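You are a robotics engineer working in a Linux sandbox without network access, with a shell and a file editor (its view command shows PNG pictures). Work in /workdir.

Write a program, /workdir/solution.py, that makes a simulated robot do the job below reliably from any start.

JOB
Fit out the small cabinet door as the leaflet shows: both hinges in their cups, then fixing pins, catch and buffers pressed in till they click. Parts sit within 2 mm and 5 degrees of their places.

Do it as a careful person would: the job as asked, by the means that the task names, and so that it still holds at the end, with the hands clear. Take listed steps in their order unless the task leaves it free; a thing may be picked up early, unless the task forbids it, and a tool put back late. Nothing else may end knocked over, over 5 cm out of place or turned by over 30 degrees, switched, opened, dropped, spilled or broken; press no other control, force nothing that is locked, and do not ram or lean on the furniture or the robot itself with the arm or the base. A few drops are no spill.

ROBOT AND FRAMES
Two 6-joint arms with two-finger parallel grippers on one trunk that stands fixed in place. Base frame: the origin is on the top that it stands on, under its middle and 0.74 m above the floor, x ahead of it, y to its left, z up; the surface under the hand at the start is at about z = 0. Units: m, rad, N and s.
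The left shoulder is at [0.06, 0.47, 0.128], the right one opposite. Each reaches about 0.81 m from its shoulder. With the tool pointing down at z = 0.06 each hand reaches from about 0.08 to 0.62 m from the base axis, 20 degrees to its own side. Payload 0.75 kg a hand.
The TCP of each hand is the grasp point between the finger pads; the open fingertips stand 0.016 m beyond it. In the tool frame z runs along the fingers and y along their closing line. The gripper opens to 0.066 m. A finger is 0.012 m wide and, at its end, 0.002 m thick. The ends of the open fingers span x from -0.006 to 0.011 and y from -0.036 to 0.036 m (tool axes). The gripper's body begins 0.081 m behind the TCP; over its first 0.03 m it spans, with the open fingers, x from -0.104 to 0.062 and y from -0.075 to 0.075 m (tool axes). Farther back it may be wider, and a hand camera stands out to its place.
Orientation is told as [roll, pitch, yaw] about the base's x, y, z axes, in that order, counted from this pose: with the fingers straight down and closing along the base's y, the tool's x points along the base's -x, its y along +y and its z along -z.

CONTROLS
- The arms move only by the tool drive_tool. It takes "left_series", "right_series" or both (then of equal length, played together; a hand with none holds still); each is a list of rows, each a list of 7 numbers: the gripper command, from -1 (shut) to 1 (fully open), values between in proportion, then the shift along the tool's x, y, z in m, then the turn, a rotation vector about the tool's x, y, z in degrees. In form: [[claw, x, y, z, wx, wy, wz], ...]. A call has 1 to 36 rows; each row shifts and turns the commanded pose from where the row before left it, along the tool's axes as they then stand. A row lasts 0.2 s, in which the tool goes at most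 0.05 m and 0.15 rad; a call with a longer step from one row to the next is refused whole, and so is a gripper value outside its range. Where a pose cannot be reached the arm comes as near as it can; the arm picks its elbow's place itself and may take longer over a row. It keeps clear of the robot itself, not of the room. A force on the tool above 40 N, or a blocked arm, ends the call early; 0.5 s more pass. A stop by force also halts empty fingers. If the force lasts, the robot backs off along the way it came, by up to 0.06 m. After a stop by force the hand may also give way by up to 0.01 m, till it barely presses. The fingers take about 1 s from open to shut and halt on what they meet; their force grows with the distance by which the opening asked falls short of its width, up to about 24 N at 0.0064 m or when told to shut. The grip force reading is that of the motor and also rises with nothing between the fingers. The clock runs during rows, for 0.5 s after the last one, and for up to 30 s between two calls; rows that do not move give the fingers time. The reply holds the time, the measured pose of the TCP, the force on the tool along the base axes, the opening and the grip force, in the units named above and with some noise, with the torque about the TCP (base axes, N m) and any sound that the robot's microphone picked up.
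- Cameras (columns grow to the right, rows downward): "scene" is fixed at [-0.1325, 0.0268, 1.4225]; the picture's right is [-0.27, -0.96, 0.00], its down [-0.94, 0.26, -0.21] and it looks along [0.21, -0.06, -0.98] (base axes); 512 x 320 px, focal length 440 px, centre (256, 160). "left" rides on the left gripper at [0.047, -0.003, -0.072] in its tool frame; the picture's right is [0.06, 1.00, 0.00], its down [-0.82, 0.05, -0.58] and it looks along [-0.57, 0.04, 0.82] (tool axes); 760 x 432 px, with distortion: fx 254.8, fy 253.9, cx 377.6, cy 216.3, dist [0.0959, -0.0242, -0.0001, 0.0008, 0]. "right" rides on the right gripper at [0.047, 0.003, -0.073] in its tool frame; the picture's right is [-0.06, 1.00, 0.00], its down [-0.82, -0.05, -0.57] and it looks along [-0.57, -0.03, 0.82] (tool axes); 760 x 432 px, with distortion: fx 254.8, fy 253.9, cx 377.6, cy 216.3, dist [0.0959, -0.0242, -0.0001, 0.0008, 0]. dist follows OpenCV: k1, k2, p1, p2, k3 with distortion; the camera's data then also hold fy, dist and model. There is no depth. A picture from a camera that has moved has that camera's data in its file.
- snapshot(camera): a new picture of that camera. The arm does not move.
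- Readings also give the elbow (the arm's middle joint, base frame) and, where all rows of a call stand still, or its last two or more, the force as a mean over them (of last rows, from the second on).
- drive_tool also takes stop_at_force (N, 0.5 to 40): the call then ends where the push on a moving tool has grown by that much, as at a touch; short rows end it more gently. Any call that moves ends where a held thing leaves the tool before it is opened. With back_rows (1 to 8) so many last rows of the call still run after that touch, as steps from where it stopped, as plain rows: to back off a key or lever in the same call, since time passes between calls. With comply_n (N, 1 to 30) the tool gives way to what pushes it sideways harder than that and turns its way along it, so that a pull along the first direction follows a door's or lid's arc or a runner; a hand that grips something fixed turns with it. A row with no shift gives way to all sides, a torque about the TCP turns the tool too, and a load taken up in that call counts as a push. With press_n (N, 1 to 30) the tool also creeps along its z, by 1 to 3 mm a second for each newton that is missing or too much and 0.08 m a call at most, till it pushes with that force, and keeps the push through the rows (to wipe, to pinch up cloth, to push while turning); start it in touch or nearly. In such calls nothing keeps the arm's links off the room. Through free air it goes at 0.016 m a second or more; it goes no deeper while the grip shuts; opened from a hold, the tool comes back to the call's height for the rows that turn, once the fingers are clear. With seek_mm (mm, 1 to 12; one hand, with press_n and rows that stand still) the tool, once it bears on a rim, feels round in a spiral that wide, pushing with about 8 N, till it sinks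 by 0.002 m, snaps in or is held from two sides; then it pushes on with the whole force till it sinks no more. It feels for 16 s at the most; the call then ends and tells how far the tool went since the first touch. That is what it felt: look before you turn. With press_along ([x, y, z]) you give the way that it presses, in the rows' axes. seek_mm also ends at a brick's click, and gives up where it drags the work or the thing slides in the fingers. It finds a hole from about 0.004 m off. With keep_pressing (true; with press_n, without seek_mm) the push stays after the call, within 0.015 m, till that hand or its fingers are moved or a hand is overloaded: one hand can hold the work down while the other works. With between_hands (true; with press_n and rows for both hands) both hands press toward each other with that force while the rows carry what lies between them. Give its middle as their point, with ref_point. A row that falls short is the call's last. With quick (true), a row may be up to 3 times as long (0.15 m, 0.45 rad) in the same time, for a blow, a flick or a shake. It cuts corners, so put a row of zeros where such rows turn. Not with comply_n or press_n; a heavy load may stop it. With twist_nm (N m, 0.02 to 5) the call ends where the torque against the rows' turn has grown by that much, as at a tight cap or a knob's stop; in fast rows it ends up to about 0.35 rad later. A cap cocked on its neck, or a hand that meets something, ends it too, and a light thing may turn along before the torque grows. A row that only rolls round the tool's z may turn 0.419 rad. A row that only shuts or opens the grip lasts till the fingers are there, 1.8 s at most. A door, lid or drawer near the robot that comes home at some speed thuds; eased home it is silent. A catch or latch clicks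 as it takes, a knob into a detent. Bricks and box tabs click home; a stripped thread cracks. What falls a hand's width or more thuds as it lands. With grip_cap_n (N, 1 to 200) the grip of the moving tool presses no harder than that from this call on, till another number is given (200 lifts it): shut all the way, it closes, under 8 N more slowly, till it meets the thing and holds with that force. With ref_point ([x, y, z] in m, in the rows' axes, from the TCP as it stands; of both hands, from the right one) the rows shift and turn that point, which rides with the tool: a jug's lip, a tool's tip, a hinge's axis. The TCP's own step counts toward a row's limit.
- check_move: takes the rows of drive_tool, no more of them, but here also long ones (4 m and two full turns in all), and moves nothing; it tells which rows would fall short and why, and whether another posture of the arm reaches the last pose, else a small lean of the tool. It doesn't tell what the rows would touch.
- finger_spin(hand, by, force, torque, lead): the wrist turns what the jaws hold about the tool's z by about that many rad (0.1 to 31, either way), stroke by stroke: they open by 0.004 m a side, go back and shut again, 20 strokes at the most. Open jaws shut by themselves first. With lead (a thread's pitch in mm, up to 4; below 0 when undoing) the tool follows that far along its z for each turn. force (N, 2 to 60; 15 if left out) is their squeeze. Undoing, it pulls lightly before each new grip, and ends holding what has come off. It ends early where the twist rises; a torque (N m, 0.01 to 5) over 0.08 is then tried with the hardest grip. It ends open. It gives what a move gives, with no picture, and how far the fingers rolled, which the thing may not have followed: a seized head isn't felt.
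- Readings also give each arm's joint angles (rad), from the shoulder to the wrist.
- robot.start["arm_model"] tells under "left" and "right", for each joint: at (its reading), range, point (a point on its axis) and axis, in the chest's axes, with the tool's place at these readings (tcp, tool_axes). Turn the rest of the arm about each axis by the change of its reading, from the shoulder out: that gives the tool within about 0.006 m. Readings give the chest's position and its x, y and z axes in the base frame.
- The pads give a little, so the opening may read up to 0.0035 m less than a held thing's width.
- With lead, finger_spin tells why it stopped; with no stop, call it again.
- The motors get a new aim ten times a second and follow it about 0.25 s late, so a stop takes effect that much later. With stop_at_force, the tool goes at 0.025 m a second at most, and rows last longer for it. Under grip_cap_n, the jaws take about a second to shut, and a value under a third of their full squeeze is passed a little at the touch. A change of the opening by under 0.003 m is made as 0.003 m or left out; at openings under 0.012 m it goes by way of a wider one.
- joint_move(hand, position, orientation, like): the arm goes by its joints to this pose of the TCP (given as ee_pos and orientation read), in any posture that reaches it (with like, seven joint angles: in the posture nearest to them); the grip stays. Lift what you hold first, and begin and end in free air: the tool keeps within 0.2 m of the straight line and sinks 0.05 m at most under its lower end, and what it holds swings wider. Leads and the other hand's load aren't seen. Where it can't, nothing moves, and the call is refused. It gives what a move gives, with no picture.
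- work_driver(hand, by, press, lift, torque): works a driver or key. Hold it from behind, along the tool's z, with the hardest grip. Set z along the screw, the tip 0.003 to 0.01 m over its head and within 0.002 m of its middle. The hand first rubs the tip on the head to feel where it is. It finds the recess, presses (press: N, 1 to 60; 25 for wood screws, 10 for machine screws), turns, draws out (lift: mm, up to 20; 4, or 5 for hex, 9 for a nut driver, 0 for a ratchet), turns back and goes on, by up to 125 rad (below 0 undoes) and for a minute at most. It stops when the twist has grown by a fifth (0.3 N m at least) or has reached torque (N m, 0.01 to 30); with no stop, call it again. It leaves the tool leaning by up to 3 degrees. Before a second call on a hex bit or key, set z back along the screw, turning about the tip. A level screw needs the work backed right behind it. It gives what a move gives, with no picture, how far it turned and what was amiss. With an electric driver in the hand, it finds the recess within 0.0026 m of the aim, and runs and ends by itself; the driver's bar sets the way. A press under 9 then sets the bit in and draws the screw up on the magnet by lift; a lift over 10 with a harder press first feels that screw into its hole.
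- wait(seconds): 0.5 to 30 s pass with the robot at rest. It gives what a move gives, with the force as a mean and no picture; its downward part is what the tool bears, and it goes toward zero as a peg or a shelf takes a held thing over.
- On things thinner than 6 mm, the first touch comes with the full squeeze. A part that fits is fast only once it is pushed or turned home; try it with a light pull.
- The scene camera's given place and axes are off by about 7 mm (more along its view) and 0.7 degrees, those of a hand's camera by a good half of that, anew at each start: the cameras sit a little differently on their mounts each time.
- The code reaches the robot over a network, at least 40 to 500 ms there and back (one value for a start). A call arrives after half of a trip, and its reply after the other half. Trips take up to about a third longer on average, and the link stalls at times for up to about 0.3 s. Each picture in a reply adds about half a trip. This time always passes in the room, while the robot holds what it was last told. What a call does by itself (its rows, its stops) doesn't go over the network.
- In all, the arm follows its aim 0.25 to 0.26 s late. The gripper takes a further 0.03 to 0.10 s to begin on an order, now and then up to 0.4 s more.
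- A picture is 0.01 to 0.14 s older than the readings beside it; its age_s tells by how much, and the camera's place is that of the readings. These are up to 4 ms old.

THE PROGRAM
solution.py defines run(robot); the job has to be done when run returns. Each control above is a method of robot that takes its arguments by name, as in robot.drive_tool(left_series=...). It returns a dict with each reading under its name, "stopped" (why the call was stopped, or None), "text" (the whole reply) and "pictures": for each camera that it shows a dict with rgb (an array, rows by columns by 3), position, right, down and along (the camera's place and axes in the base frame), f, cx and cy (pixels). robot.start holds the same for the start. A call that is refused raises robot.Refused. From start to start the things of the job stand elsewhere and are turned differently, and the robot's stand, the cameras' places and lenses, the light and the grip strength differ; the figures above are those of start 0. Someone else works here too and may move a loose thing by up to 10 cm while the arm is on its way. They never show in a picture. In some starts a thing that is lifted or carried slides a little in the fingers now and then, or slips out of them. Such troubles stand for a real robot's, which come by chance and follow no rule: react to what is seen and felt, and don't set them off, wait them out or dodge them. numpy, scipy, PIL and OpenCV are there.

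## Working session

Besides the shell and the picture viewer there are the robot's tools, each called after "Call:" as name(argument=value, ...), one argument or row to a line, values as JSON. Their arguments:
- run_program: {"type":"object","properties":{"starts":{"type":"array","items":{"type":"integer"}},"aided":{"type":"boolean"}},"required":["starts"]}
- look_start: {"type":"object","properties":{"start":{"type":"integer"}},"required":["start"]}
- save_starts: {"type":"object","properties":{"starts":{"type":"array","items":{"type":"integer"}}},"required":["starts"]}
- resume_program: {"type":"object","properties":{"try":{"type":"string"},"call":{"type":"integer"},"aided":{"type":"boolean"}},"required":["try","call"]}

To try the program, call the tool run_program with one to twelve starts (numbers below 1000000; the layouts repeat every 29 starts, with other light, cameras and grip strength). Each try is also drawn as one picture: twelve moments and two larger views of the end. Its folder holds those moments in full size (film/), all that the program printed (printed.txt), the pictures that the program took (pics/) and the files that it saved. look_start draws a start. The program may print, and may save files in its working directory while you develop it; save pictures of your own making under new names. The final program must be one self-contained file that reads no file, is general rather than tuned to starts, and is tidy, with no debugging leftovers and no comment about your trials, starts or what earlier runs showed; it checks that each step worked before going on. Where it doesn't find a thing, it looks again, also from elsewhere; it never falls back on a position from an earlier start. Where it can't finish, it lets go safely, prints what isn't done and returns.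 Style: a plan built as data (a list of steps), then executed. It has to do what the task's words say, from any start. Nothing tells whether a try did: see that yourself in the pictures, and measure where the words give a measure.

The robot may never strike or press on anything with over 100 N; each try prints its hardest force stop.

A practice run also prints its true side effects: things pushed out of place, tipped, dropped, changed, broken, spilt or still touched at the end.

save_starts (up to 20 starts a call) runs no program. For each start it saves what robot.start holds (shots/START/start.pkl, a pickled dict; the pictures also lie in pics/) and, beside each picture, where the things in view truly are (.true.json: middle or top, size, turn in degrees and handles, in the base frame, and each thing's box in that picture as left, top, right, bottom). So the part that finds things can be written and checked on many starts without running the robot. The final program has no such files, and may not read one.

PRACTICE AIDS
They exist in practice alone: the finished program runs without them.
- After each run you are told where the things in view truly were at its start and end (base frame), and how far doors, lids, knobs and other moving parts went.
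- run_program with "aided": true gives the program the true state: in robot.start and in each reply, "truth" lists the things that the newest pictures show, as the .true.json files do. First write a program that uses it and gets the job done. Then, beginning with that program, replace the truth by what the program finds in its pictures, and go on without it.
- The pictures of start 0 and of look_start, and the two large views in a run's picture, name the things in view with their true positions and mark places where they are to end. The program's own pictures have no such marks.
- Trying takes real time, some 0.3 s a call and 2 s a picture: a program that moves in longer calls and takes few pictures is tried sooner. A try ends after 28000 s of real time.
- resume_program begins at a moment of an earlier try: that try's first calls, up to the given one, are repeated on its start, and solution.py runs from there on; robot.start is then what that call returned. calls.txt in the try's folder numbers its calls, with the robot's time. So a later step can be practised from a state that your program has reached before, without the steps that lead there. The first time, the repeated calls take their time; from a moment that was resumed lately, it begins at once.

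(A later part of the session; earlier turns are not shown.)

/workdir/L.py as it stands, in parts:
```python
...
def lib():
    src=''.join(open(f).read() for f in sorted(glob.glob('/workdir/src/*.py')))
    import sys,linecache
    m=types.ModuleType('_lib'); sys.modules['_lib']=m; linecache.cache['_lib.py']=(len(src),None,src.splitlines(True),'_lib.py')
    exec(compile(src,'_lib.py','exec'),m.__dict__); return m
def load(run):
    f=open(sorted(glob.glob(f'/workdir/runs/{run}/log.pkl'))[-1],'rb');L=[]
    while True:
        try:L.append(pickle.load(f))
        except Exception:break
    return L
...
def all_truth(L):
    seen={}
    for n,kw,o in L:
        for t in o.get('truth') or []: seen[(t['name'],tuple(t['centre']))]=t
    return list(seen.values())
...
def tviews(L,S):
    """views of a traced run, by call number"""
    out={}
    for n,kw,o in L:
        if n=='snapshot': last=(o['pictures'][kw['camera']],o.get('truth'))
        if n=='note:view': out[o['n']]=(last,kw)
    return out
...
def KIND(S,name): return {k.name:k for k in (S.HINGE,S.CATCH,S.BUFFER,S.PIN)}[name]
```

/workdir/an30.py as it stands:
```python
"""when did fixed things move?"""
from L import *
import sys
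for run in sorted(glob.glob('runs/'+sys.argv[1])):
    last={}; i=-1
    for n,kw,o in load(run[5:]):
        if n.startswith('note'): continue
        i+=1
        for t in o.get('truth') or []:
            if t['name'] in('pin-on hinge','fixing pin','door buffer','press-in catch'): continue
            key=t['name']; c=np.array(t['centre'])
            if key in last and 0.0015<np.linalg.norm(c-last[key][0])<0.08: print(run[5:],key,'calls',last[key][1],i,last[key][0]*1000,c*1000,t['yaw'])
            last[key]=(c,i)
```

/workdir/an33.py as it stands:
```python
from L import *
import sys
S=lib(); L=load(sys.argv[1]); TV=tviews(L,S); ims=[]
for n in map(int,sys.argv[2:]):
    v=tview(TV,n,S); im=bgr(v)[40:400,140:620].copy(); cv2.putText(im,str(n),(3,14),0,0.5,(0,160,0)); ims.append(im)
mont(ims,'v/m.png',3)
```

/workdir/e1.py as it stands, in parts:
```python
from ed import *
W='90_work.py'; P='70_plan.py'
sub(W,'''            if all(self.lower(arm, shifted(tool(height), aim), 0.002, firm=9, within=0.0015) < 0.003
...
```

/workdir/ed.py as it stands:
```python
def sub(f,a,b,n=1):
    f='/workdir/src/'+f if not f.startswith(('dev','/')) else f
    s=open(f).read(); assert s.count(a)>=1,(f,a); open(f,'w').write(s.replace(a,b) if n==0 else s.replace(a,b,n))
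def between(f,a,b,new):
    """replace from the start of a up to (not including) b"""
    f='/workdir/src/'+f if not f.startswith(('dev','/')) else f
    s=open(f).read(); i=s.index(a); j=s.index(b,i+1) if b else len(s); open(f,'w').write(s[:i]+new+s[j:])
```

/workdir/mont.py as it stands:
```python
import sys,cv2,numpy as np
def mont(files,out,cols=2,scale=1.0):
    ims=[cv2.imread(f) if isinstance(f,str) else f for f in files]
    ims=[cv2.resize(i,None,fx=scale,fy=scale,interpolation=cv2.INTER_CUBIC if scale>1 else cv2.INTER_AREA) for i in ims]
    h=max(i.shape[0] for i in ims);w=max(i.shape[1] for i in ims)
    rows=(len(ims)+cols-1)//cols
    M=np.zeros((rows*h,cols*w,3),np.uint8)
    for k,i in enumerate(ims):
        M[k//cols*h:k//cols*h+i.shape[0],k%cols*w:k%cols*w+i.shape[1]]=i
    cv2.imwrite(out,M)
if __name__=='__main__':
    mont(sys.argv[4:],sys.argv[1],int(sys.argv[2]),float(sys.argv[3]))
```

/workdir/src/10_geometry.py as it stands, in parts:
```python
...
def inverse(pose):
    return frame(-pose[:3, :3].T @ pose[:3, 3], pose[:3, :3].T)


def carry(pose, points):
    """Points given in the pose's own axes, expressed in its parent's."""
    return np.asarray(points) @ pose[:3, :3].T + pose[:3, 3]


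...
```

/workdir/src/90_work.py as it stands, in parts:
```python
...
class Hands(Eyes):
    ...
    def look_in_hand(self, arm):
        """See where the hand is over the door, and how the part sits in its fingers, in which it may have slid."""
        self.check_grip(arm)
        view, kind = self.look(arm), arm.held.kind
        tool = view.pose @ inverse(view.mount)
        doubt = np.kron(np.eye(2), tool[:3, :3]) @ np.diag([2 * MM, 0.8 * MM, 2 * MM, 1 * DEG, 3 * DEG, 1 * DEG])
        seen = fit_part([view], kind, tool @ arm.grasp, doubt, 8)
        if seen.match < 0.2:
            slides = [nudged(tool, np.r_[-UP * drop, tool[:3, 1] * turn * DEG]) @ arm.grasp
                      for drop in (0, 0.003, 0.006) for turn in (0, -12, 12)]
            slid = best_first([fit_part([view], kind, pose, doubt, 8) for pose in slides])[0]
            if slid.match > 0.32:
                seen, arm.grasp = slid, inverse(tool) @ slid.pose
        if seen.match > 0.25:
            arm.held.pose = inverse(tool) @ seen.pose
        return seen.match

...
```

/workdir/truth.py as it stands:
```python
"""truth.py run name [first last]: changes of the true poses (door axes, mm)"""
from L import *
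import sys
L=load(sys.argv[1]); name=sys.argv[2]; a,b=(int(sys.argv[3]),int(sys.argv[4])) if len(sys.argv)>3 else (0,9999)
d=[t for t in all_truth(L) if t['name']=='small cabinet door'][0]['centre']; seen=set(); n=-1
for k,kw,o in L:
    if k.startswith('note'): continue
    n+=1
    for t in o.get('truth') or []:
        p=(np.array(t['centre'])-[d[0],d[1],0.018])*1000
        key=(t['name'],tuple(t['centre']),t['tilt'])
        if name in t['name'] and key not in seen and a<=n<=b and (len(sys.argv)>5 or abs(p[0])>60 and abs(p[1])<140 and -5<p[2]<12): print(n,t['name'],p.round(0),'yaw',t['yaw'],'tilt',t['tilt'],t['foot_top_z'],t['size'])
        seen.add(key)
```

Call:
run_program(
  starts=[47,61,63,64,67,68,73,76,77,58,60,65],
  aided=true,
)

```text
start 47: the program ran to its end; ended at 1537 s after 853 calls; force stops 0; side effects: none; picture: runs/023_start47/film.png
truly, at the start (base frame, m): pin-on hinge middle [0.145, 0.232, 0.015], turned -88.0 degrees; pin-on hinge middle [0.364, 0.278, 0.015], turned 18.0 degrees; fixing pin middle [0.376, -0.178, 0.006], turned -96.0 degrees; fixing pin middle [0.41, -0.19, 0.006], turned 109.0 degrees; door buffer middle [0.302, -0.386, 0.008], turned -142.0 degrees; door buffer middle [0.361, -0.326, 0.008], turned 66.0 degrees; press-in catch middle [0.267, -0.17, 0.008], turned -34.0 degrees; small cabinet door middle [0.33, 0.025, 0.009], turned -90.0 degrees; cabinet door leaflet middle [0.555, 0.111, 0.133], turned -90.0 degrees
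truly, at the end (base frame, m): pin-on hinge middle [0.431, -0.066, 0.022], turned -90.0 degrees; pin-on hinge middle [0.431, 0.115, 0.022], turned -90.0 degrees; fixing pin middle [0.401, -0.039, 0.019], turned 118.0 degrees; fixing pin middle [0.401, -0.091, 0.019], turned -148.0 degrees; fixing pin middle [0.402, 0.089, 0.019], turned -119.0 degrees; door buffer middle [0.242, 0.155, 0.019], turned -25.0 degrees; door buffer middle [0.242, -0.105, 0.019], turned -15.0 degrees; press-in catch middle [0.248, 0.025, 0.021], turned -90.0 degrees; cabinet door leaflet middle [0.556, 0.111, 0.133], turned -90.0 degrees; small cabinet door middle [0.33, 0.025, 0.009], turned -90.0 degrees
The door is fitted out.

start 61: the program ran to its end; ended at 1200 s after 894 calls; force stops 0; side effects: none; picture: runs/023_start61/film.png
truly, at the start (base frame, m): pin-on hinge middle [0.28, 0.403, 0.015], turned -176.0 degrees; pin-on hinge middle [0.064, 0.145, 0.015], turned 39.0 degrees; fixing pin middle [0.095, -0.134, 0.006], turned -109.0 degrees; fixing pin middle [0.159, -0.184, 0.006], turned 30.0 degrees; fixing pin middle [0.295, -0.274, 0.006], turned -42.0 degrees; fixing pin middle [0.086, -0.024, 0.006], turned 13.0 degrees; door buffer middle [0.417, -0.241, 0.008], turned -11.0 degrees; door buffer middle [0.406, -0.292, 0.008], turned -20.0 degrees; press-in catch middle [0.163, -0.316, 0.008], turned -42.0 degrees; small cabinet door middle [0.33, -0.025, 0.009], turned -90.0 degrees; cabinet door leaflet middle [0.569, 0.078, 0.133], turned -91.0 degrees
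truly, at the end (base frame, m): pin-on hinge middle [0.432, 0.065, 0.022], turned -90.0 degrees; pin-on hinge middle [0.431, -0.115, 0.022], turned -90.0 degrees; fixing pin middle [0.402, 0.039, 0.019], turned -174.0 degrees; fixing pin middle [0.402, -0.141, 0.019], turned -19.0 degrees; fixing pin middle [0.402, -0.089, 0.019], turned 116.0 degrees; fixing pin middle [0.402, 0.091, 0.019], turned -150.0 degrees; door buffer middle [0.243, 0.105, 0.019], turned -29.0 degrees; door buffer middle [0.242, -0.155, 0.019], turned -120.0 degrees; press-in catch middle [0.248, -0.025, 0.021], turned -90.0 degrees; small cabinet door middle [0.33, -0.025, 0.009], turned -90.0 degrees; cabinet door leaflet middle [0.569, 0.078, 0.133], turned -91.0 degrees
buffer 1: the buffer is not where it was seen
The door is fitted out.

start 63: the program ran to its end; ended at 1127 s after 835 calls; force stops 0; side effects: none; picture: runs/023_start63/film.png
truly, at the start (base frame, m): pin-on hinge middle [0.311, 0.396, 0.015], turned 51.0 degrees; pin-on hinge middle [0.159, 0.185, 0.015], turned -26.0 degrees; fixing pin middle [0.354, -0.496, 0.006], turned 60.0 degrees; fixing pin middle [0.47, -0.413, 0.006], turned -35.0 degrees; door buffer middle [0.385, -0.293, 0.008], turned -105.0 degrees; press-in catch middle [0.22, -0.49, 0.008], turned -169.0 degrees; small cabinet door middle [0.33, -0.025, 0.009], turned -90.0 degrees; cabinet door leaflet middle [0.6, 0.028, 0.133], turned -96.0 degrees
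truly, at the end (base frame, m): pin-on hinge middle [0.432, -0.115, 0.022], turned -90.0 degrees; pin-on hinge middle [0.432, 0.065, 0.022], turned -90.0 degrees; fixing pin middle [0.402, -0.141, 0.019], turned 165.0 degrees; fixing pin middle [0.402, -0.089, 0.019], turned 76.0 degrees; fixing pin middle [0.402, 0.039, 0.019], turned -166.0 degrees; fixing pin middle [0.402, 0.091, 0.019], turned 137.0 degrees; door buffer middle [0.243, 0.105, 0.019], turned 0.0 degrees; door buffer middle [0.243, -0.155, 0.019], turned -44.0 degrees; press-in catch middle [0.249, -0.025, 0.021], turned -90.0 degrees; small cabinet door middle [0.331, -0.025, 0.009], turned -90.0 degrees
The door is fitted out.

start 64: the program ran to its end; ended at 1359 s after 877 calls; force stops 0; side effects: none; picture: runs/023_start64/film.png
truly, at the start (base frame, m): pin-on hinge middle [0.26, 0.289, 0.013], turned -9.0 degrees; pin-on hinge middle [0.241, 0.453, 0.015], turned -144.0 degrees; fixing pin middle [0.068, -0.133, 0.006], turned 110.0 degrees; fixing pin middle [0.343, -0.292, 0.006], turned 11.0 degrees; fixing pin middle [0.112, -0.029, 0.006], turned -77.0 degrees; door buffer middle [0.128, -0.229, 0.008], turned -19.0 degrees; press-in catch middle [0.337, -0.403, 0.008], turned 39.0 degrees; fittings box leaflet middle [0.508, 0.87, 0.133], turned -90.0 degrees
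truly, at the end (base frame, m): pin-on hinge middle [0.382, -0.065, 0.022], turned -90.0 degrees; pin-on hinge middle [0.382, 0.115, 0.022], turned -90.0 degrees; fixing pin middle [0.352, -0.091, 0.019], turned -150.0 degrees; fixing pin middle [0.352, -0.039, 0.019], turned 121.0 degrees; door buffer middle [0.193, -0.105, 0.019], turned -44.0 degrees; door buffer middle [0.193, 0.155, 0.019], turned 119.0 degrees; press-in catch middle [0.199, 0.025, 0.021], turned -90.0 degrees; small cabinet door middle [0.281, 0.025, 0.009], turned -90.0 degrees
The door is fitted out.

start 67: the program ran to its end; ended at 1662 s after 1013 calls; force stops 0; side effects: none; picture: runs/023_start67/film.png
truly, at the start (base frame, m): pin-on hinge middle [0.141, 0.333, 0.015], turned 66.0 degrees; pin-on hinge middle [0.411, 0.213, 0.015], turned -100.0 degrees; fixing pin middle [0.066, -0.159, 0.006], turned 179.0 degrees; fixing pin middle [0.12, -0.366, 0.006], turned 160.0 degrees; fixing pin middle [0.325, -0.402, 0.006], turned 8.0 degrees; fixing pin middle [0.215, -0.509, 0.006], turned -57.0 degrees; door buffer middle [0.162, -0.357, 0.008], turned 124.0 degrees; door buffer middle [0.335, -0.29, 0.008], turned -99.0 degrees; press-in catch middle [0.236, -0.26, 0.008], turned -5.0 degrees; small cabinet door middle [0.28, -0.075, 0.009], turned -90.0 degrees; cabinet door leaflet middle [0.534, -0.07, 0.133], turned -99.0 degrees
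truly, at the end (base frame, m): pin-on hinge middle [0.381, -0.164, 0.022], turned -91.0 degrees; pin-on hinge middle [0.381, 0.016, 0.021], turned -90.0 degrees; fixing pin middle [0.352, -0.01, 0.019], turned -120.0 degrees; fixing pin middle [0.352, -0.19, 0.019], turned -179.0 degrees; fixing pin middle [0.351, 0.042, 0.02], turned -135.0 degrees; fixing pin middle [0.352, -0.138, 0.019], turned 137.0 degrees; door buffer middle [0.192, 0.055, 0.019], turned -78.0 degrees; door buffer middle [0.192, -0.205, 0.019], turned -2.0 degrees; press-in catch middle [0.198, -0.075, 0.021], turned -90.0 degrees; small cabinet door middle [0.28, -0.074, 0.009], turned -90.0 degrees; cabinet door leaflet middle [0.534, -0.07, 0.133], turned -99.0 degrees; fittings box leaflet middle [0.508, 0.77, 0.133], turned -90.0 degrees
fixing pin 3: the right arm was stopped on its way
the pin slipped out of the fingers
catch: the catch slipped out of the fingers
buffer 1: the buffer slipped out of the fingers
The door is fitted out.

start 68: the program ran to its end; ended at 1336 s after 872 calls; force stops 0; side effects: none; picture: runs/023_start68/film.png
truly, at the start (base frame, m): pin-on hinge middle [0.373, 0.217, 0.015], turned 29.0 degrees; pin-on hinge middle [0.41, 0.355, 0.015], turned -22.0 degrees; fixing pin middle [0.361, -0.379, 0.006], turned -85.0 degrees; fixing pin middle [0.073, -0.071, 0.006], turned -97.0 degrees; fixing pin middle [0.402, -0.351, 0.006], turned 1.0 degrees; door buffer middle [0.186, -0.112, 0.008], turned -21.0 degrees; press-in catch middle [0.205, -0.322, 0.008], turned -54.0 degrees; small cabinet door middle [0.33, -0.025, 0.009], turned -90.0 degrees; cabinet door leaflet middle [0.574, 0.086, 0.133], turned -90.0 degrees
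truly, at the end (base frame, m): pin-on hinge middle [0.431, 0.064, 0.021], turned -90.0 degrees; pin-on hinge middle [0.431, -0.116, 0.022], turned -91.0 degrees; fixing pin middle [0.401, 0.038, 0.02], turned -92.0 degrees; fixing pin middle [0.401, -0.09, 0.019], turned 119.0 degrees; fixing pin middle [0.401, 0.09, 0.019], turned 165.0 degrees; fixing pin middle [0.401, -0.142, 0.02], turned -179.0 degrees; door buffer middle [0.241, -0.156, 0.019], turned -30.0 degrees; door buffer middle [0.241, 0.104, 0.019], turned -14.0 degrees; press-in catch middle [0.247, -0.026, 0.021], turned -90.0 degrees; cabinet door leaflet middle [0.574, 0.086, 0.133], turned -90.0 degrees; small cabinet door middle [0.329, -0.026, 0.009], turned -90.0 degrees
The door is fitted out.

start 73: the program ran to its end; ended at 1451 s after 863 calls; force stops 0; side effects: none; picture: runs/023_start73/film.png
truly, at the start (base frame, m): pin-on hinge middle [0.446, 0.291, 0.015], turned -76.0 degrees; fixing pin middle [0.374, -0.236, 0.006], turned -31.0 degrees; fixing pin middle [0.266, -0.464, 0.006], turned 42.0 degrees; fixing pin middle [0.366, -0.393, 0.006], turned 100.0 degrees; door buffer middle [0.414, -0.356, 0.008], turned 31.0 degrees; door buffer middle [0.192, -0.009, 0.008], turned -136.0 degrees; press-in catch middle [0.418, -0.29, 0.008], turned 97.0 degrees; fittings box leaflet middle [0.558, 0.82, 0.133], turned -90.0 degrees
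truly, at the end (base frame, m): pin-on hinge middle [0.432, 0.065, 0.021], turned -89.0 degrees; pin-on hinge middle [0.432, -0.115, 0.022], turned -90.0 degrees; fixing pin middle [0.402, 0.039, 0.019], turned -122.0 degrees; fixing pin middle [0.402, -0.141, 0.02], turned 180.0 degrees; fixing pin middle [0.402, 0.091, 0.019], turned -149.0 degrees; fixing pin middle [0.402, -0.089, 0.019], turned -150.0 degrees; door buffer middle [0.243, -0.155, 0.019], turned -59.0 degrees; door buffer middle [0.243, 0.105, 0.019], turned 1.0 degrees; press-in catch middle [0.249, -0.025, 0.021], turned -90.0 degrees; small cabinet door middle [0.331, -0.025, 0.009], turned -90.0 degrees
The door is fitted out.

start 76: the program ran to its end; ended at 1189 s after 872 calls; force stops 0; side effects: none; picture: runs/023_start76/film.png
truly, at the start (base frame, m): pin-on hinge middle [0.145, 0.232, 0.015], turned -88.0 degrees; pin-on hinge middle [0.364, 0.278, 0.015], turned 18.0 degrees; fixing pin middle [0.156, 0.012, 0.006], turned 50.0 degrees; fixing pin middle [0.376, -0.178, 0.006], turned -96.0 degrees; fixing pin middle [0.411, -0.19, 0.006], turned 109.0 degrees; door buffer middle [0.361, -0.325, 0.008], turned 66.0 degrees; press-in catch middle [0.267, -0.17, 0.008], turned -34.0 degrees; small cabinet door middle [0.33, 0.025, 0.009], turned -90.0 degrees; cabinet door leaflet middle [0.555, 0.111, 0.133], turned -90.0 degrees
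truly, at the end (base frame, m): pin-on hinge middle [0.432, -0.065, 0.022], turned -91.0 degrees; pin-on hinge middle [0.432, 0.115, 0.021], turned -90.0 degrees; fixing pin middle [0.402, 0.141, 0.019], turned 124.0 degrees; fixing pin middle [0.402, -0.039, 0.019], turned 120.0 degrees; fixing pin middle [0.402, -0.091, 0.019], turned 134.0 degrees; fixing pin middle [0.402, 0.089, 0.019], turned -150.0 degrees; door buffer middle [0.242, 0.155, 0.019], turned -17.0 degrees; door buffer middle [0.243, -0.105, 0.019], turned -56.0 degrees; press-in catch middle [0.248, 0.025, 0.021], turned -90.0 degrees; cabinet door leaflet middle [0.556, 0.112, 0.133], turned -90.0 degrees; small cabinet door middle [0.33, 0.025, 0.009], turned -90.0 degrees
The door is fitted out.

start 77: the program ran to its end; ended at 1410 s after 988 calls; force stops 0; side effects: none; picture: runs/023_start77/film.png
truly, at the start (base frame, m): pin-on hinge middle [0.281, 0.274, 0.013], turned -42.0 degrees; pin-on hinge middle [0.104, 0.246, 0.015], turned 51.0 degrees; fixing pin middle [0.386, -0.176, 0.006], turned 18.0 degrees; fixing pin middle [0.336, -0.215, 0.006], turned -59.0 degrees; door buffer middle [0.261, -0.16, 0.008], turned -36.0 degrees; press-in catch middle [0.128, -0.248, 0.008], turned -99.0 degrees; fittings box leaflet middle [0.509, 0.87, 0.133], turned -90.0 degrees
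truly, at the end (base frame, m): pin-on hinge middle [0.381, -0.064, 0.021], turned -90.0 degrees; pin-on hinge middle [0.381, 0.116, 0.022], turned -89.0 degrees; fixing pin middle [0.352, 0.089, 0.019], turned -46.0 degrees; fixing pin middle [0.352, -0.091, 0.019], turned -75.0 degrees; fixing pin middle [0.352, -0.039, 0.019], turned 180.0 degrees; door buffer middle [0.192, -0.105, 0.019], turned -14.0 degrees; door buffer middle [0.192, 0.155, 0.019], turned -19.0 degrees; press-in catch middle [0.198, 0.025, 0.021], turned -90.0 degrees; small cabinet door middle [0.28, 0.025, 0.009], turned -90.0 degrees
fixing pin 1: the pin does not stand in its hole
The door is fitted out.

start 58: the program ran to its end; ended at 1229 s after 853 calls; force stops 0; side effects: none; picture: runs/023_start58/film.png
truly, at the start (base frame, m): pin-on hinge middle [0.099, 0.229, 0.015], turned 80.0 degrees; pin-on hinge middle [0.344, 0.371, 0.015], turned -127.0 degrees; fixing pin middle [0.141, 0.072, 0.006], turned -77.0 degrees; fixing pin middle [0.37, -0.393, 0.006], turned -56.0 degrees; fixing pin middle [0.283, -0.409, 0.006], turned -5.0 degrees; door buffer middle [0.374, -0.156, 0.008], turned 129.0 degrees; press-in catch middle [0.139, -0.1, 0.014], turned -159.0 degrees; small cabinet door middle [0.28, 0.025, 0.009], turned -90.0 degrees; cabinet door leaflet middle [0.563, 0.046, 0.133], turned -87.0 degrees
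truly, at the end (base frame, m): pin-on hinge middle [0.381, -0.065, 0.022], turned -90.0 degrees; pin-on hinge middle [0.381, 0.115, 0.021], turned -90.0 degrees; fixing pin middle [0.352, 0.141, 0.019], turned 168.0 degrees; fixing pin middle [0.352, -0.039, 0.019], turned 133.0 degrees; fixing pin middle [0.352, -0.091, 0.02], turned -119.0 degrees; door buffer middle [0.192, 0.155, 0.019], turned 1.0 degrees; press-in catch middle [0.198, 0.025, 0.021], turned -90.0 degrees; small cabinet door middle [0.28, 0.025, 0.009], turned -90.0 degrees
The door is fitted out.

start 60: the program ran to its end; ended at 1189 s after 855 calls; force stops 0; side effects: none; picture: runs/023_start60/film.png
truly, at the start (base frame, m): pin-on hinge middle [0.391, 0.201, 0.015], turned -42.0 degrees; pin-on hinge middle [0.079, 0.133, 0.015], turned -5.0 degrees; fixing pin middle [0.511, -0.336, 0.006], turned 24.0 degrees; door buffer middle [0.381, -0.355, 0.008], turned 36.0 degrees; press-in catch middle [0.169, -0.214, 0.008], turned 76.0 degrees; fittings box leaflet middle [0.559, 0.82, 0.133], turned -90.0 degrees
truly, at the end (base frame, m): pin-on hinge middle [0.432, 0.064, 0.021], turned -90.0 degrees; pin-on hinge middle [0.431, -0.116, 0.022], turned -90.0 degrees; fixing pin middle [0.402, 0.091, 0.019], turned 167.0 degrees; fixing pin middle [0.402, -0.09, 0.019], turned 123.0 degrees; fixing pin middle [0.402, -0.141, 0.019], turned 165.0 degrees; fixing pin middle [0.402, 0.039, 0.019], turned -152.0 degrees; door buffer middle [0.242, 0.105, 0.019], turned 54.0 degrees; door buffer middle [0.242, -0.155, 0.019], turned -60.0 degrees; press-in catch middle [0.248, -0.025, 0.021], turned -90.0 degrees; small cabinet door middle [0.33,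 -0.025, 0.009], turned -90.0 degrees
hinge 1: the hinge has moved
The door is fitted out.

start 65: the program ran to its end; ended at 1607 s after 982 calls; force stops 0; side effects: none; picture: runs/023_start65/film.png
truly, at the start (base frame, m): pin-on hinge middle [0.292, 0.204, 0.016], turned 146.0 degrees; pin-on hinge middle [0.148, 0.344, 0.015], turned -70.0 degrees; fixing pin middle [0.281, -0.325, 0.006], turned 164.0 degrees; fixing pin middle [0.395, -0.42, 0.006], turned 16.0 degrees; press-in catch middle [0.162, -0.133, 0.008], turned 177.0 degrees; fittings box leaflet middle [0.558, 0.82, 0.133], turned -90.0 degrees
truly, at the end (base frame, m): pin-on hinge middle [0.431, 0.065, 0.021], turned -90.0 degrees; pin-on hinge middle [0.431, -0.116, 0.022], turned -90.0 degrees; fixing pin middle [0.401, -0.141, 0.019], turned -151.0 degrees; fixing pin middle [0.401, -0.089, 0.019], turned -116.0 degrees; fixing pin middle [0.401, 0.039, 0.019], turned -180.0 degrees; fixing pin middle [0.401, 0.091, 0.02], turned 134.0 degrees; door buffer middle [0.242, -0.155, 0.019], turned -31.0 degrees; door buffer middle [0.242, 0.105, 0.019], turned 0.0 degrees; press-in catch middle [0.248, -0.025, 0.021], turned -90.0 degrees; cabinet door leaflet middle [0.563, -0.081, 0.133], turned -93.0 degrees; small cabinet door middle [0.33, -0.025, 0.009], turned -90.0 degrees
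hinge 1: the hinge has moved
hinge 1: the left arm was stopped on its way
the hinge slipped out of the fingers
hinge 2: the hinge is not where it was seen
buffer 1: the buffer is not where it was seen
The door is fitted out.
```

```bash
cd /workdir && grep -B42 -A22 "!! check" runs/023_start77/trace.txt | grep -v "drive 3" | cut -c1-190 | head -60; python3 truth.py 023_start77 pin 300 420 | grep fixing | head -20 | cut -c1-100
```

```text
 352    537     fit pin@[354.4 144.3 40.5] m0.33 yaw-179 zx[0.28, 0.01, 0.96] moved [1.3 0.0 0.8] [0.1, 4.0, -0.1]
 352    537     fit pin@[357.0 144.7 45.0] m0.14 yaw-179 zx[-0.2, 0.01, 0.98] moved [-0.5 0.4 1.1] [-0.0, 0.1, 0.0]
 352    537     fit pin@[355.7 144.3 39.6] m0.16 yaw-179 zx[0.04, 0.01, 1.0] moved [0.2 -0.1 1.0] [0.0, 1.9, 0.0]
 352    537     fit pin@[354.6 144.3 37.2] m0.21 yaw-179 zx[0.27, 0.01, 0.96] moved [1.5 -0.0 0.5] [-0.0, 3.7, -0.0]
 352    537     fit pin@[357.6 144.5 42.0] m0.15 yaw-179 zx[-0.24, 0.01, 0.97] moved [0.1 0.1 1.1] [-0.1, -2.0, -0.0]
 352    537    look_in_hand(left[344.2 144.9 54.7] w10.8 F[0.6, -0.5, 1.0]) -> 0.3330 left[344.3 144.9 54.8] w10.8 F[0.6, -0.5, 1.0]
 356    546    settle([340.7 143.8 47.3] az-179 t54, [-10.8 -0.0 23.8]) -> 0.0006 left[340.8 143.6 47.1] w10.8 F[-0.7, 2.0, 0.8]
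 357    546     look left[340.8 143.4 47.1] w10.8 F[-0.7, 2.0, 0.8] drift [0.1 -0.1 0.0]
 357    546     fit pin@[356.4 142.9 34.6] m0.33 yaw-180 zx[-0.06, 0.01, 1.0] moved [1.4 -0.1 -1.1] [-0.0, -3.3, 0.0]
 357    546    look_in_hand(left[340.8 143.6 47.1] w10.8 F[-0.7, 2.0, 0.8]) -> 0.3333 left[340.8 143.4 47.1] w10.8 F[-0.7, 2.0, 0.8]
 365    556    settle([340.1 143.9 48.2] az-179 t50, [-10.4 0.1 26.1]) -> 0.0016 left[339.9 142.9 49.6] w10.8 F[-0.2, 0.8, -1.1]
 367    559    lower(left[339.9 142.9 49.6] w10.8 F[-0.2, 0.8, -1.1], [340.1 143.9 39.2] az-179 t50, 0.0020) -> -0.0002 left[340.4 143.2 39.0] w10.8 F[0.2, 0.5, 0.9]
 368    560    lower(left[340.4 143.2 39.0] w10.8 F[0.2, 0.5, 0.9], [340.1 143.9 39.1] az-179 t50, 0.0020) -> -0.0000 left[340.4 144.2 39.1] w10.8 F[1.2, -3.1, -2.3]
 369    561    let_go(left[340.4 144.2 39.1] w10.8 F[1.2, -3.1, -2.3]) -> pin@[353.7 144.3 25.7] m1.00 yaw-179 zx[-0.0, 0.0, 1.0] left[340.3 144.3 39.2] w19.8 F[1.0, -2.1, -1.8]
 370    563   insert -> pin@[353.4 143.9 19.2] m0.00 yaw-179 zx[0.0, 0.0, 1.0] left[340.0 144.1 69.1] w19.8 F[-0.1, -0.2, -2.9]
 370    563   press(pin@[353.4 143.9 19.2] m0.00 yaw-179 zx[0.0, 0.0, 1.0], 26)
 370    563    pressings([353.4 143.9 37.0]) -> <151:<3:1.0000 left[340.0 144.1 69.1] w19.8 F[-0.1, -0.2, -2.9]>> 0.5s
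 374    575    moved left [354.9 146.5 78.0] az60 t0
 375    575    look left[355.6 147.3 76.3] w0.0 F[-1.5, 2.8, 0.2] drift [0.1 0.1 0.1]
 377    576    look left[356.3 145.4 64.2] w0.0 F[0.3, -1.4, 1.9] drift [0.2 0.1 0.1]
 385    586    settle([354.9 146.5 58.0] az60 t0, [3.0 0.0 16.0]) -> 0.0009 left[355.4 145.9 58.8] w0.0 F[-0.7, 0.0, -1.2]
 386    588    lower(left[355.4 145.9 58.8] w0.0 F[-0.7, 0.0, -1.2], [354.9 146.5 52.0] az60 t0, 0.0020) -> 0.0014 left[355.5 145.2 53.4] w0.0 F[3.2, -3.7, -1.1]
 395    597     drive 4 True left[354.8 146.0 35.9] w0.0 F[-0.2, -1.0, -0.1] []
 395    597    push([3.0 0.0 16.0], 26) -> [352.6 144.2 19.7] left[354.8 146.0 35.9] w0.0 F[-0.2, -1.0, -0.1]
 396    599   press -> -0.0108 
 396    599   check(fixing pin 1)
 396    599    seen_in_hole(pin@[353.4 143.9 19.2] m0.00 yaw-179 zx[0.0, 0.0, 1.0])
 399    603     moved left [349.6 179.8 76.8] az92 t12
 400    603     look left[351.4 182.1 77.0] w66.0 F[3.3, -2.0, -1.6] drift [0.1 0.2 -0.5]
 400    603     fit pin@[351.6 141.9 21.8] m0.16 yaw-180 zx[-0.02, -0.02, 1.0] moved [-1.8 -2.1 -0.6] [1.4, -1.2, -0.5]
 403    606     moved left [348.6 206.7 44.6] az92 t48
 404    606     look left[349.4 206.8 45.1] w66.0 F[-1.0, -0.6, -0.9] drift [-0.4 -0.4 -0.8]
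 404    606     fit pin@[355.3 141.4 22.5] m0.41 yaw-180 zx[0.02, -0.0, 1.0] moved [1.9 -2.5 0.0] [0.1, 0.9, -0.3]
 404    606    seen_in_hole -> <2:False pin@[355.3 141.4 22.5] m0.41 yaw-180 zx[0.02, -0.0, 1.0]> 
 404    606   !! check the pin does not stand in its hole
 404    606  !! fit the pin does not stand in its hole
 404    606  recover()
 407    613   moved left [300.0 400.0 230.0] az-10 t0
 407    613  fit(fixing pin 1, <9:hinge 1>)
 407    613   check(hinge 1)
 407    613    seen_in_hole(hinge@[382.3 118.3 21.6] m0.00 yaw1 zx[0.0, 0.0, 1.0])
 410    618     moved left [386.5 82.4 123.6] az-88 t12
 411    618     look left[387.5 81.6 121.5] w66.0 F[-4.1, 5.0, -1.5] drift [0.4 -0.0 0.1]
 411    618     fit hinge@[383.0 118.8 21.7] m0.92 yaw2 zx[-0.05, 0.01, 1.0] moved [0.7 0.6 0.0] [0.5, 2.7, 1.2]
 411    618    seen_in_hole -> <2:True hinge@[383.0 118.8 21.7] m0.92 yaw2 zx[-0.05, 0.01, 1.0]> 
 411    618   seen_in_hole(pin@[353.4 143.9 19.2] m0.00 yaw1 zx[0.0, 0.0, 1.0])
 413    620    moved left [357.2 108.1 76.8] az-88 t12
 414    620    look left[357.9 103.9 78.1] w66.0 F[4.7, -4.7, 0.3] drift [0.7 0.0 -0.4]
 414    620    fit pin@[350.9 145.4 22.9] m0.28 yaw1 zx[0.01, -0.01, 1.0] moved [-2.4 1.4 0.5] [-0.4, -0.6, -0.0]
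 416    623    moved left [355.8 149.9 86.8] az-88 t25
 417    623    look left[357.5 152.0 82.8] w66.0 F[3.4, -2.1, -0.7] drift [-0.2 0.2 -0.1]
 417    623    fit pin@[355.4 142.9 18.6] m0.33 yaw0 zx[-0.02, 0.01, 1.0] moved [2.0 -1.1 -3.9] [0.6, 1.1, -0.4]
 417    623   seen_in_hole -> <2:False pin@[355.4 142.9 18.6] m0.33 yaw0 zx[-0.02, 0.01, 1.0]> 
 417    623   inspect(pin@[355.3 141.4 22.5] m1.00 yaw-180 zx[0.02, -0.0, 1.0])
 419    626    moved left [359.1 105.6 80.1] az-88 t12
 420    626    look left[357.3 105.5 78.8] w66.0 F[-4.1, 4.0, 0.1] drift [0.4 0.3 -0.5]
 420    626    found pin@[340.7 153.3 24.3] m0.95 yaw-43 zx[1.0, -0.0, -0.06]
369 fixing pin [ 69. 117.  11.] yaw 161.0 tilt 9 [0.017, 0.042] [0.012, 0.012, 0.023]
379 fixing pin [ 69. 117.  11.] yaw 161.0 tilt 10 [0.017, 0.042] [0.012, 0.012, 0.023]
386 fixing pin [ 68. 117.  11.] yaw 162.0 tilt 16 [0.016, 0.042] [0.012, 0.012, 0.023]
387 fixing pin [ 67. 118.  11.] yaw 166.0 tilt 23 [0.015, 0.042] [0.012, 0.012, 0.023]
388 fixing pin [ 66. 119.  11.] yaw 167.0 tilt 27 [0.015, 0.043] [0.012, 0.012, 0.023]
```

```bash
cd /workdir && python3 an32.py '023_*' | cut -c1-220; python3 an30.py '023_*' | cut -c1-200 | tail -14
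```

```text
023_start47 stages {} inserts {} presses {} noway 0 maxF 27 fetch 0.0692
023_start58 stages {} inserts {} presses {} noway 2 maxF 24 fetch 0.2348
023_start60 stages {} inserts {} presses {} noway 0 maxF 22 fetch 0.1204
023_start61 stages {} inserts {} presses {} noway 0 maxF 23 fetch 0.1206
023_start63 stages {} inserts {} presses {} noway 0 maxF 22 fetch 0.2499
023_start64 stages {} inserts {} presses {} noway 0 maxF 28 fetch 0.1984
023_start65 stages {'hinge 1': 2} inserts {'hinge 1': 3} presses {} noway 9 maxF 24 fetch 0.0807
023_start67 stages {'pin 3': 2, 'buffer 1': 2} inserts {'buffer 1': 2} presses {} noway 1 maxF 19 fetch 0.1163
023_start68 stages {} inserts {'hinge 2': 2} presses {} noway 0 maxF 24 fetch 0.1522
023_start73 stages {} inserts {'pin 2': 2} presses {} noway 0 maxF 20 fetch 0.424
023_start76 stages {} inserts {} presses {} noway 0 maxF 25 fetch 0.0691
023_start77 stages {'pin 1': 2} inserts {'pin 1': 2} presses {'pin 1': 2} noway 1 maxF 22 fetch 0.1701
click F ('pin', 'press') (48, [10.0, 11.0, 12.95, 15.3, 19.5])
click F ('catch', 'press') (12, [15.4, 19.34, 22.15, 24.66, 27.1])
click F ('buffer', 'press') (24, [11.0, 13.29, 16.0, 21.58, 27.6])
in hand hinge (54, [0.42, 0.49, 0.57, 0.65, 0.68])
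in hand pin (100, [0.19, 0.25, 0.3, 0.38, 0.43])
in hand catch (24, [0.66, 0.73, 0.83, 0.87, 0.87])
in hand buffer (50, [0.23, 0.27, 0.37, 0.42, 0.55])
left hinge (24, [-2.2, -2.01, -1.15, -0.3, 0.1])
left pin (49, [-10.8, -1.0, -0.2, 1.02, 1.4])
left catch (12, [-1.6, -0.67, 0.1, 0.6, 0.8])
left buffer (24, [-1.3, -1.07, -0.2, 0.54, 0.9])
```

```bash
cd /workdir && awk '$1>=335 && $1<=353' runs/023_start77/trace.txt | cut -c1-190 | head -30; python3 truth.py 023_start77 fixing 340 400 all | cut -c1-100 | head -24; python3 an33.py 023_start77 352 357 375 377 400 404
```

```text
 336    514    moved right [300.0 -400.0 230.0] az10 t0
 340    521    moved left [276.0 39.0 57.7] az-104 t52
 341    521    look left[275.6 38.2 57.6] w25.6 F[2.6, -2.0, -1.7] drift [0.2 -0.2 -0.5]
 341    521    fit pin@[273.5 28.4 24.3] m1.00 yaw-105 zx[1.0, -0.0, 0.01] moved [0.0 -0.3 0.3] [0.5, -0.1, -0.9]
 344    525    settle([276.2 38.6 52.1] az-105 t52) -> 0.0025 left[274.9 36.6 52.3] w25.6 F[-1.4, 0.7, 1.1]
 345    527    lower(left[274.9 36.6 52.3] w25.6 F[-1.4, 0.7, 1.1], [276.2 38.6 40.1] az-105 t52) -> -0.0055 left[275.5 39.2 34.5] w25.6 F[-1.4, -0.1, 2.2]
 346    528    settle([276.2 38.6 39.1] az-105 t52) -> 0.0009 left[276.1 39.1 38.1] w25.6 F[2.0, -1.3, -1.8]
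 347    530    lower(left[276.1 39.1 38.1] w25.6 F[2.0, -1.3, -1.8], [276.2 38.6 36.1] az-105 t52) -> -0.0016 left[276.8 38.6 34.4] w25.6 F[-0.5, 1.0, 2.5]
 349    532   pick -> left[274.8 36.5 63.8] w10.8 F[0.3, 0.3, -1.6] 
 349    532   insert(left[274.8 36.5 63.8] w10.8 F[0.3, 0.3, -1.6], [353.4 143.9 20.5] az-179 t0)
 351    537    moved left [343.3 143.8 54.3] az-179 t37
 352    537     look left[344.3 144.9 54.8] w10.8 F[0.6, -0.5, 1.0] drift [0.1 0.1 0.1]
 352    537     fit pin@[355.1 144.5 45.4] m0.18 yaw-179 zx[0.03, 0.01, 1.0] moved [-0.4 0.1 0.8] [0.1, 1.6, -0.1]
 352    537     fit pin@[355.1 144.5 45.4] m0.18 yaw-179 zx[0.03, 0.01, 1.0] moved [-0.4 0.1 0.8] [0.1, 1.6, -0.1]
 352    537     fit pin@[354.2 144.3 43.2] m0.27 yaw-179 zx[0.24, 0.01, 0.97] moved [1.1 -0.0 0.4] [-0.0, 1.7, -0.0]
 352    537     fit pin@[356.7 144.7 47.2] m0.14 yaw-179 zx[-0.21, 0.01, 0.98] moved [-0.8 0.4 0.3] [-0.1, -0.1, -0.0]
 352    537     fit pin@[355.6 144.3 42.6] m0.16 yaw-179 zx[0.03, 0.01, 1.0] moved [0.1 -0.0 1.0] [0.1, 1.8, -0.0]
 352    537     fit pin@[354.4 144.3 40.5] m0.33 yaw-179 zx[0.28, 0.01, 0.96] moved [1.3 0.0 0.8] [0.1, 4.0, -0.1]
 352    537     fit pin@[357.0 144.7 45.0] m0.14 yaw-179 zx[-0.2, 0.01, 0.98] moved [-0.5 0.4 1.1] [-0.0, 0.1, 0.0]
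 352    537     fit pin@[355.7 144.3 39.6] m0.16 yaw-179 zx[0.04, 0.01, 1.0] moved [0.2 -0.1 1.0] [0.0, 1.9, 0.0]
 352    537     fit pin@[354.6 144.3 37.2] m0.21 yaw-179 zx[0.27, 0.01, 0.96] moved [1.5 -0.0 0.5] [-0.0, 3.7, -0.0]
 352    537     fit pin@[357.6 144.5 42.0] m0.15 yaw-179 zx[-0.24, 0.01, 0.97] moved [0.1 0.1 1.1] [-0.1, -2.0, -0.0]
 352    537    look_in_hand(left[344.2 144.9 54.7] w10.8 F[0.6, -0.5, 1.0]) -> 0.3330 left[344.3 144.9 54.8] w10.8 F[0.6, -0.5, 1.0]
348 fixing pin [-9.  1.  6.] yaw 167.0 tilt 89 [0.016, 0.032] [0.012, 0.012, 0.023]
349 fixing pin [-11.   0.  36.] yaw 167.0 tilt 89 [0.046, 0.062] [0.012, 0.012, 0.023]
351 fixing pin [ 74. 117.  27.] yaw 165.0 tilt 1 [0.033, 0.057] [0.012, 0.012, 0.023]
352 fixing pin [ 73. 116.  27.] yaw 165.0 tilt 1 [0.034, 0.057] [0.012, 0.012, 0.023]
353 fixing pin [61. 98. 27.] yaw 160.0 tilt 15 [0.033, 0.058] [0.012, 0.012, 0.023]
354 fixing pin [ 69. 117.  24.] yaw 164.0 tilt 16 [0.029, 0.055] [0.012, 0.012, 0.023]
355 fixing pin [ 72. 117.  24.] yaw 164.0 tilt 16 [0.029, 0.055] [0.012, 0.012, 0.023]
356 fixing pin [ 73. 115.  23.] yaw 164.0 tilt 16 [0.028, 0.054] [0.012, 0.012, 0.023]
357 fixing pin [ 73. 115.  22.] yaw 164.0 tilt 16 [0.027, 0.054] [0.012, 0.012, 0.023]
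358 fixing pin [ 72. 116.  23.] yaw 164.0 tilt 13 [0.028, 0.054] [0.012, 0.012, 0.023]
359 fixing pin [ 71. 116.  22.] yaw 164.0 tilt 13 [0.027, 0.053] [0.012, 0.012, 0.023]
360 fixing pin [ 71. 115.  25.] yaw 164.0 tilt 13 [0.031, 0.056] [0.012, 0.012, 0.023]
361 fixing pin [ 72. 115.  25.] yaw 164.0 tilt 13 [0.03, 0.056] [0.012, 0.012, 0.023]
362 fixing pin [ 72. 116.  24.] yaw 164.0 tilt 13 [0.029, 0.055] [0.012, 0.012, 0.023]
365 fixing pin [ 71. 115.  24.] yaw 164.0 tilt 12 [0.03, 0.055] [0.012, 0.012, 0.023]
366 fixing pin [ 72. 114.  17.] yaw 165.0 tilt 13 [0.022, 0.048] [0.012, 0.012, 0.023]
367 fixing pin [ 72. 115.  14.] yaw 164.0 tilt 13 [0.019, 0.045] [0.012, 0.012, 0.023]
368 fixing pin [ 72. 116.  14.] yaw 165.0 tilt 13 [0.019, 0.045] [0.012, 0.012, 0.023]
369 fixing pin [ 69. 117.  11.] yaw 161.0 tilt 9 [0.017, 0.042] [0.012, 0.012, 0.023]
379 fixing pin [ 69. 117.  11.] yaw 161.0 tilt 10 [0.017, 0.042] [0.012, 0.012, 0.023]
386 fixing pin [ 68. 117.  11.] yaw 162.0 tilt 16 [0.016, 0.042] [0.012, 0.012, 0.023]
387 fixing pin [ 67. 118.  11.] yaw 166.0 tilt 23 [0.015, 0.042] [0.012, 0.012, 0.023]
388 fixing pin [ 66. 119.  11.] yaw 167.0 tilt 27 [0.015, 0.043] [0.012, 0.012, 0.023]
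389 fixing pin [ 58. 125.   6.] yaw -134.0 tilt 90 [0.017, 0.031] [0.012, 0.012, 0.023]
```

View /workdir/v/m.png

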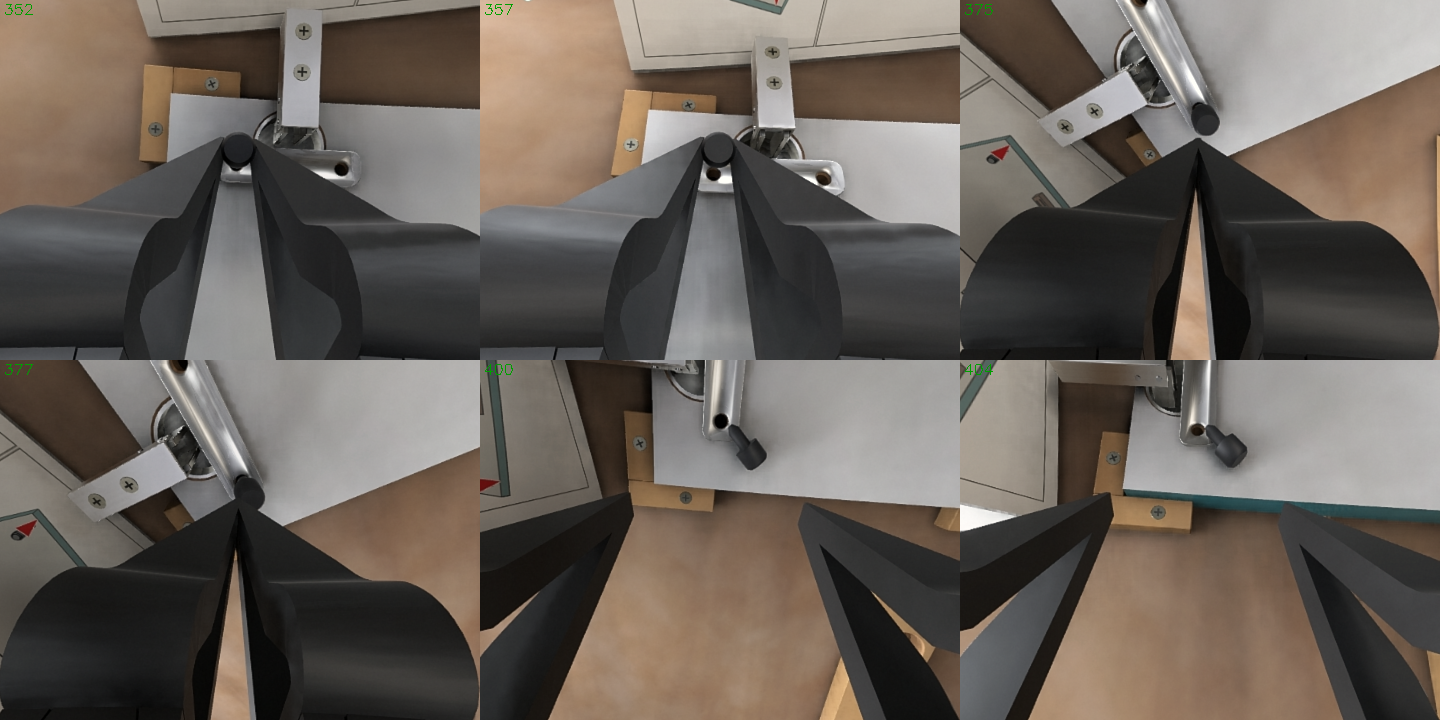

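```bash
cd /workdir && cat > an38.py <<'E'
from L import *
S=lib(); names={'hinge':'pin-on hinge','pin':'fixing pin','buffer':'door buffer','catch':'press-in catch'}; st={}
for r in sorted(glob.glob('runs/016_*')+glob.glob('runs/02[03]_*')):
    L=load(r[5:]); TV=tviews(L,S); fits={}
    for n,kw,o in L:
        if n=='note:fit' and kw['tag']=='insert/look_in_hand': fits.setdefault(kw['views'][0],[]).append(kw)
    d=[t for t in all_truth(L) if t['name']=='small cabinet door'][0]['centre']; last=-99
    for n in sorted(fits):
        first=n-last>16; last=n
        (p,truth),kw=TV[n]; k=kw['held'][0]; K=KIND(S,k); F=fits[n]
        loc=lambda pose:S.carry(S.inverse(kw['door']),S.carry(pose,K.middle))
        T=[t for t in truth if t['name']==names[k]]
        if not T: continue
        c=lambda t:np.array(t['centre'])-[d[0],d[1],.018]
        t=min(T,key=lambda t:np.linalg.norm(c(t)-loc(F[0]['before']))); e=(c(t)-loc(F[0]['before']))*1000
        if np.linalg.norm(e)>20: continue
        tilt=np.degrees(np.arccos(min(1,F[0]['before'][2,2])))
        if first: st.setdefault(k,[]).append((*e,t['tilt']))
        if len(F)>1 or first and (t['tilt']>5 or abs(e[2])>3): print(r[5:],n,k,'first' if first else '','m%.2f best%.2f'%(F[0]['match'],max(f['match'] for f in F)),'true-pred',e.round(1),'tilt',t['tilt'],'pred %.0f'%tilt)
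for k,a in st.items(): a=np.array(a); print(k,len(a),'mean',a.mean(0),'sd',a.std(0),'max',abs(a).max(0))
E
python3 an38.py
```

```text
016_start4 888 buffer  m0.17 best0.41 true-pred [ 2.4 -1.1 -1.7] tilt 1 pred 1
016_start7 352 pin  m0.19 best0.34 true-pred [-1.7 -0.6  0.7] tilt 1 pred 0
016_start7 446 pin first m0.17 best0.29 true-pred [-0.4  0.2  0.3] tilt 1 pred 1
016_start8 358 pin first m0.15 best0.25 true-pred [-0.   0.4  1.7] tilt 1 pred 1
020_start290000 666 catch first m0.80 best0.80 true-pred [0.1 1.2 2.3] tilt 8 pred 0
020_start40 442 pin  m0.20 best0.32 true-pred [-0.1 -0.8  0.7] tilt 1 pred 0
023_start58 662 catch first m0.85 best0.85 true-pred [-0.3  0.5  0.9] tilt 6 pred 0
023_start61 336 pin first m0.19 best0.32 true-pred [ 0.7  0.3 -0.7] tilt 1 pred 1
023_start77 352 pin first m0.18 best0.33 true-pred [-0.7 -0.4  0.4] tilt 1 pred 0
hinge 72 mean [0.4  0.14 0.22 1.29] sd [0.71 0.46 0.68 0.77] max [2.51 1.08 2.2  3.  ]
pin 144 mean [ 0.06 -0.23  0.39  1.02] sd [0.61 0.67 0.92 0.73] max [2.77 1.77 2.89 5.  ]
catch 35 mean [0.09 0.02 0.73 1.6 ] sd [0.83 0.62 0.82 2.06] max [1.71 1.32 2.67 8.  ]
buffer 70 mean [-0.01  0.01  0.24  0.5 ] sd [0.68 0.76 0.85 0.6 ] max [1.71 2.16 2.04 3.  ]
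```

```bash
cd /workdir && python3 - <<'E'
from ed import *
between('90_work.py','''        if seen.match < 0.2:
            slides''','''        if seen.match > 0.25:''','')
s=open('an38.py').read()
s=s.replace("if first: st.setdefault(k,[]).append((*e,t['tilt']))","e2=(c(t)-loc(F[0]['after']))*1000; tl=np.degrees(np.arccos(min(1,F[0]['after'][2,2])))\n        if len(F)==1 and t['tilt']<6: st.setdefault(k,[]).append((*e,*e2,tl,t['tilt']))")
s=s.replace("        if len(F)>1 or","        if 0 and len(F)>1 and")
open('an38.py','w').write(s)
E
python3 an38.py; grep -n "look_in_hand" -A14 src/90_work.py | sed -n 1,14p
```

```text
hinge 160 mean [0.34 0.22 0.17 0.24 0.01 0.68 1.01 1.25] sd [0.74 0.5  0.73 0.69 0.43 0.71 0.64 0.82] max [2.51 1.81 2.2  2.74 1.11 1.99 3.94 5.  ]
pin 284 mean [ 0.06 -0.22  0.36  0.06 -0.05  0.02  0.87  1.06] sd [0.62 0.69 0.91 0.47 0.48 0.77 0.49 0.79] max [2.77 2.3  2.89 1.21 1.31 2.04 2.25 5.  ]
catch 71 mean [ 0.05 -0.01  0.65  0.19 -0.11  1.39  1.33  1.32] sd [0.77 0.6  0.91 0.51 0.44 0.54 1.45 1.43] max [1.71 1.32 2.82 1.81 1.01 2.34 7.35 5.  ]
buffer 141 mean [-0.   -0.04  0.28 -0.07 -0.05  0.14  0.65  0.55] sd [0.66 0.76 0.86 0.47 0.51 0.88 0.54 0.65] max [1.71 2.19 2.73 1.33 1.49 2.86 2.92 3.  ]
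121:    def look_in_hand(self, arm):
122-        """See where the hand is over the door, and how the part sits in its fingers, in which it may have slid."""
123-        self.check_grip(arm)
124-        view, kind = self.look(arm), arm.held.kind
125-        tool = view.pose @ inverse(view.mount)
126-        doubt = np.kron(np.eye(2), tool[:3, :3]) @ np.diag([2 * MM, 0.8 * MM, 2 * MM, 1 * DEG, 3 * DEG, 1 * DEG])
127-        seen = fit_part([view], kind, tool @ arm.grasp, doubt, 8)
128-        if seen.match > 0.25:
129-            arm.held.pose = inverse(tool) @ seen.pose
130-        return seen.match
131-
132-    def let_go(self, arm):
133-        """Open a little; gives the part as it was left."""
134-        arm.ease_off()
```

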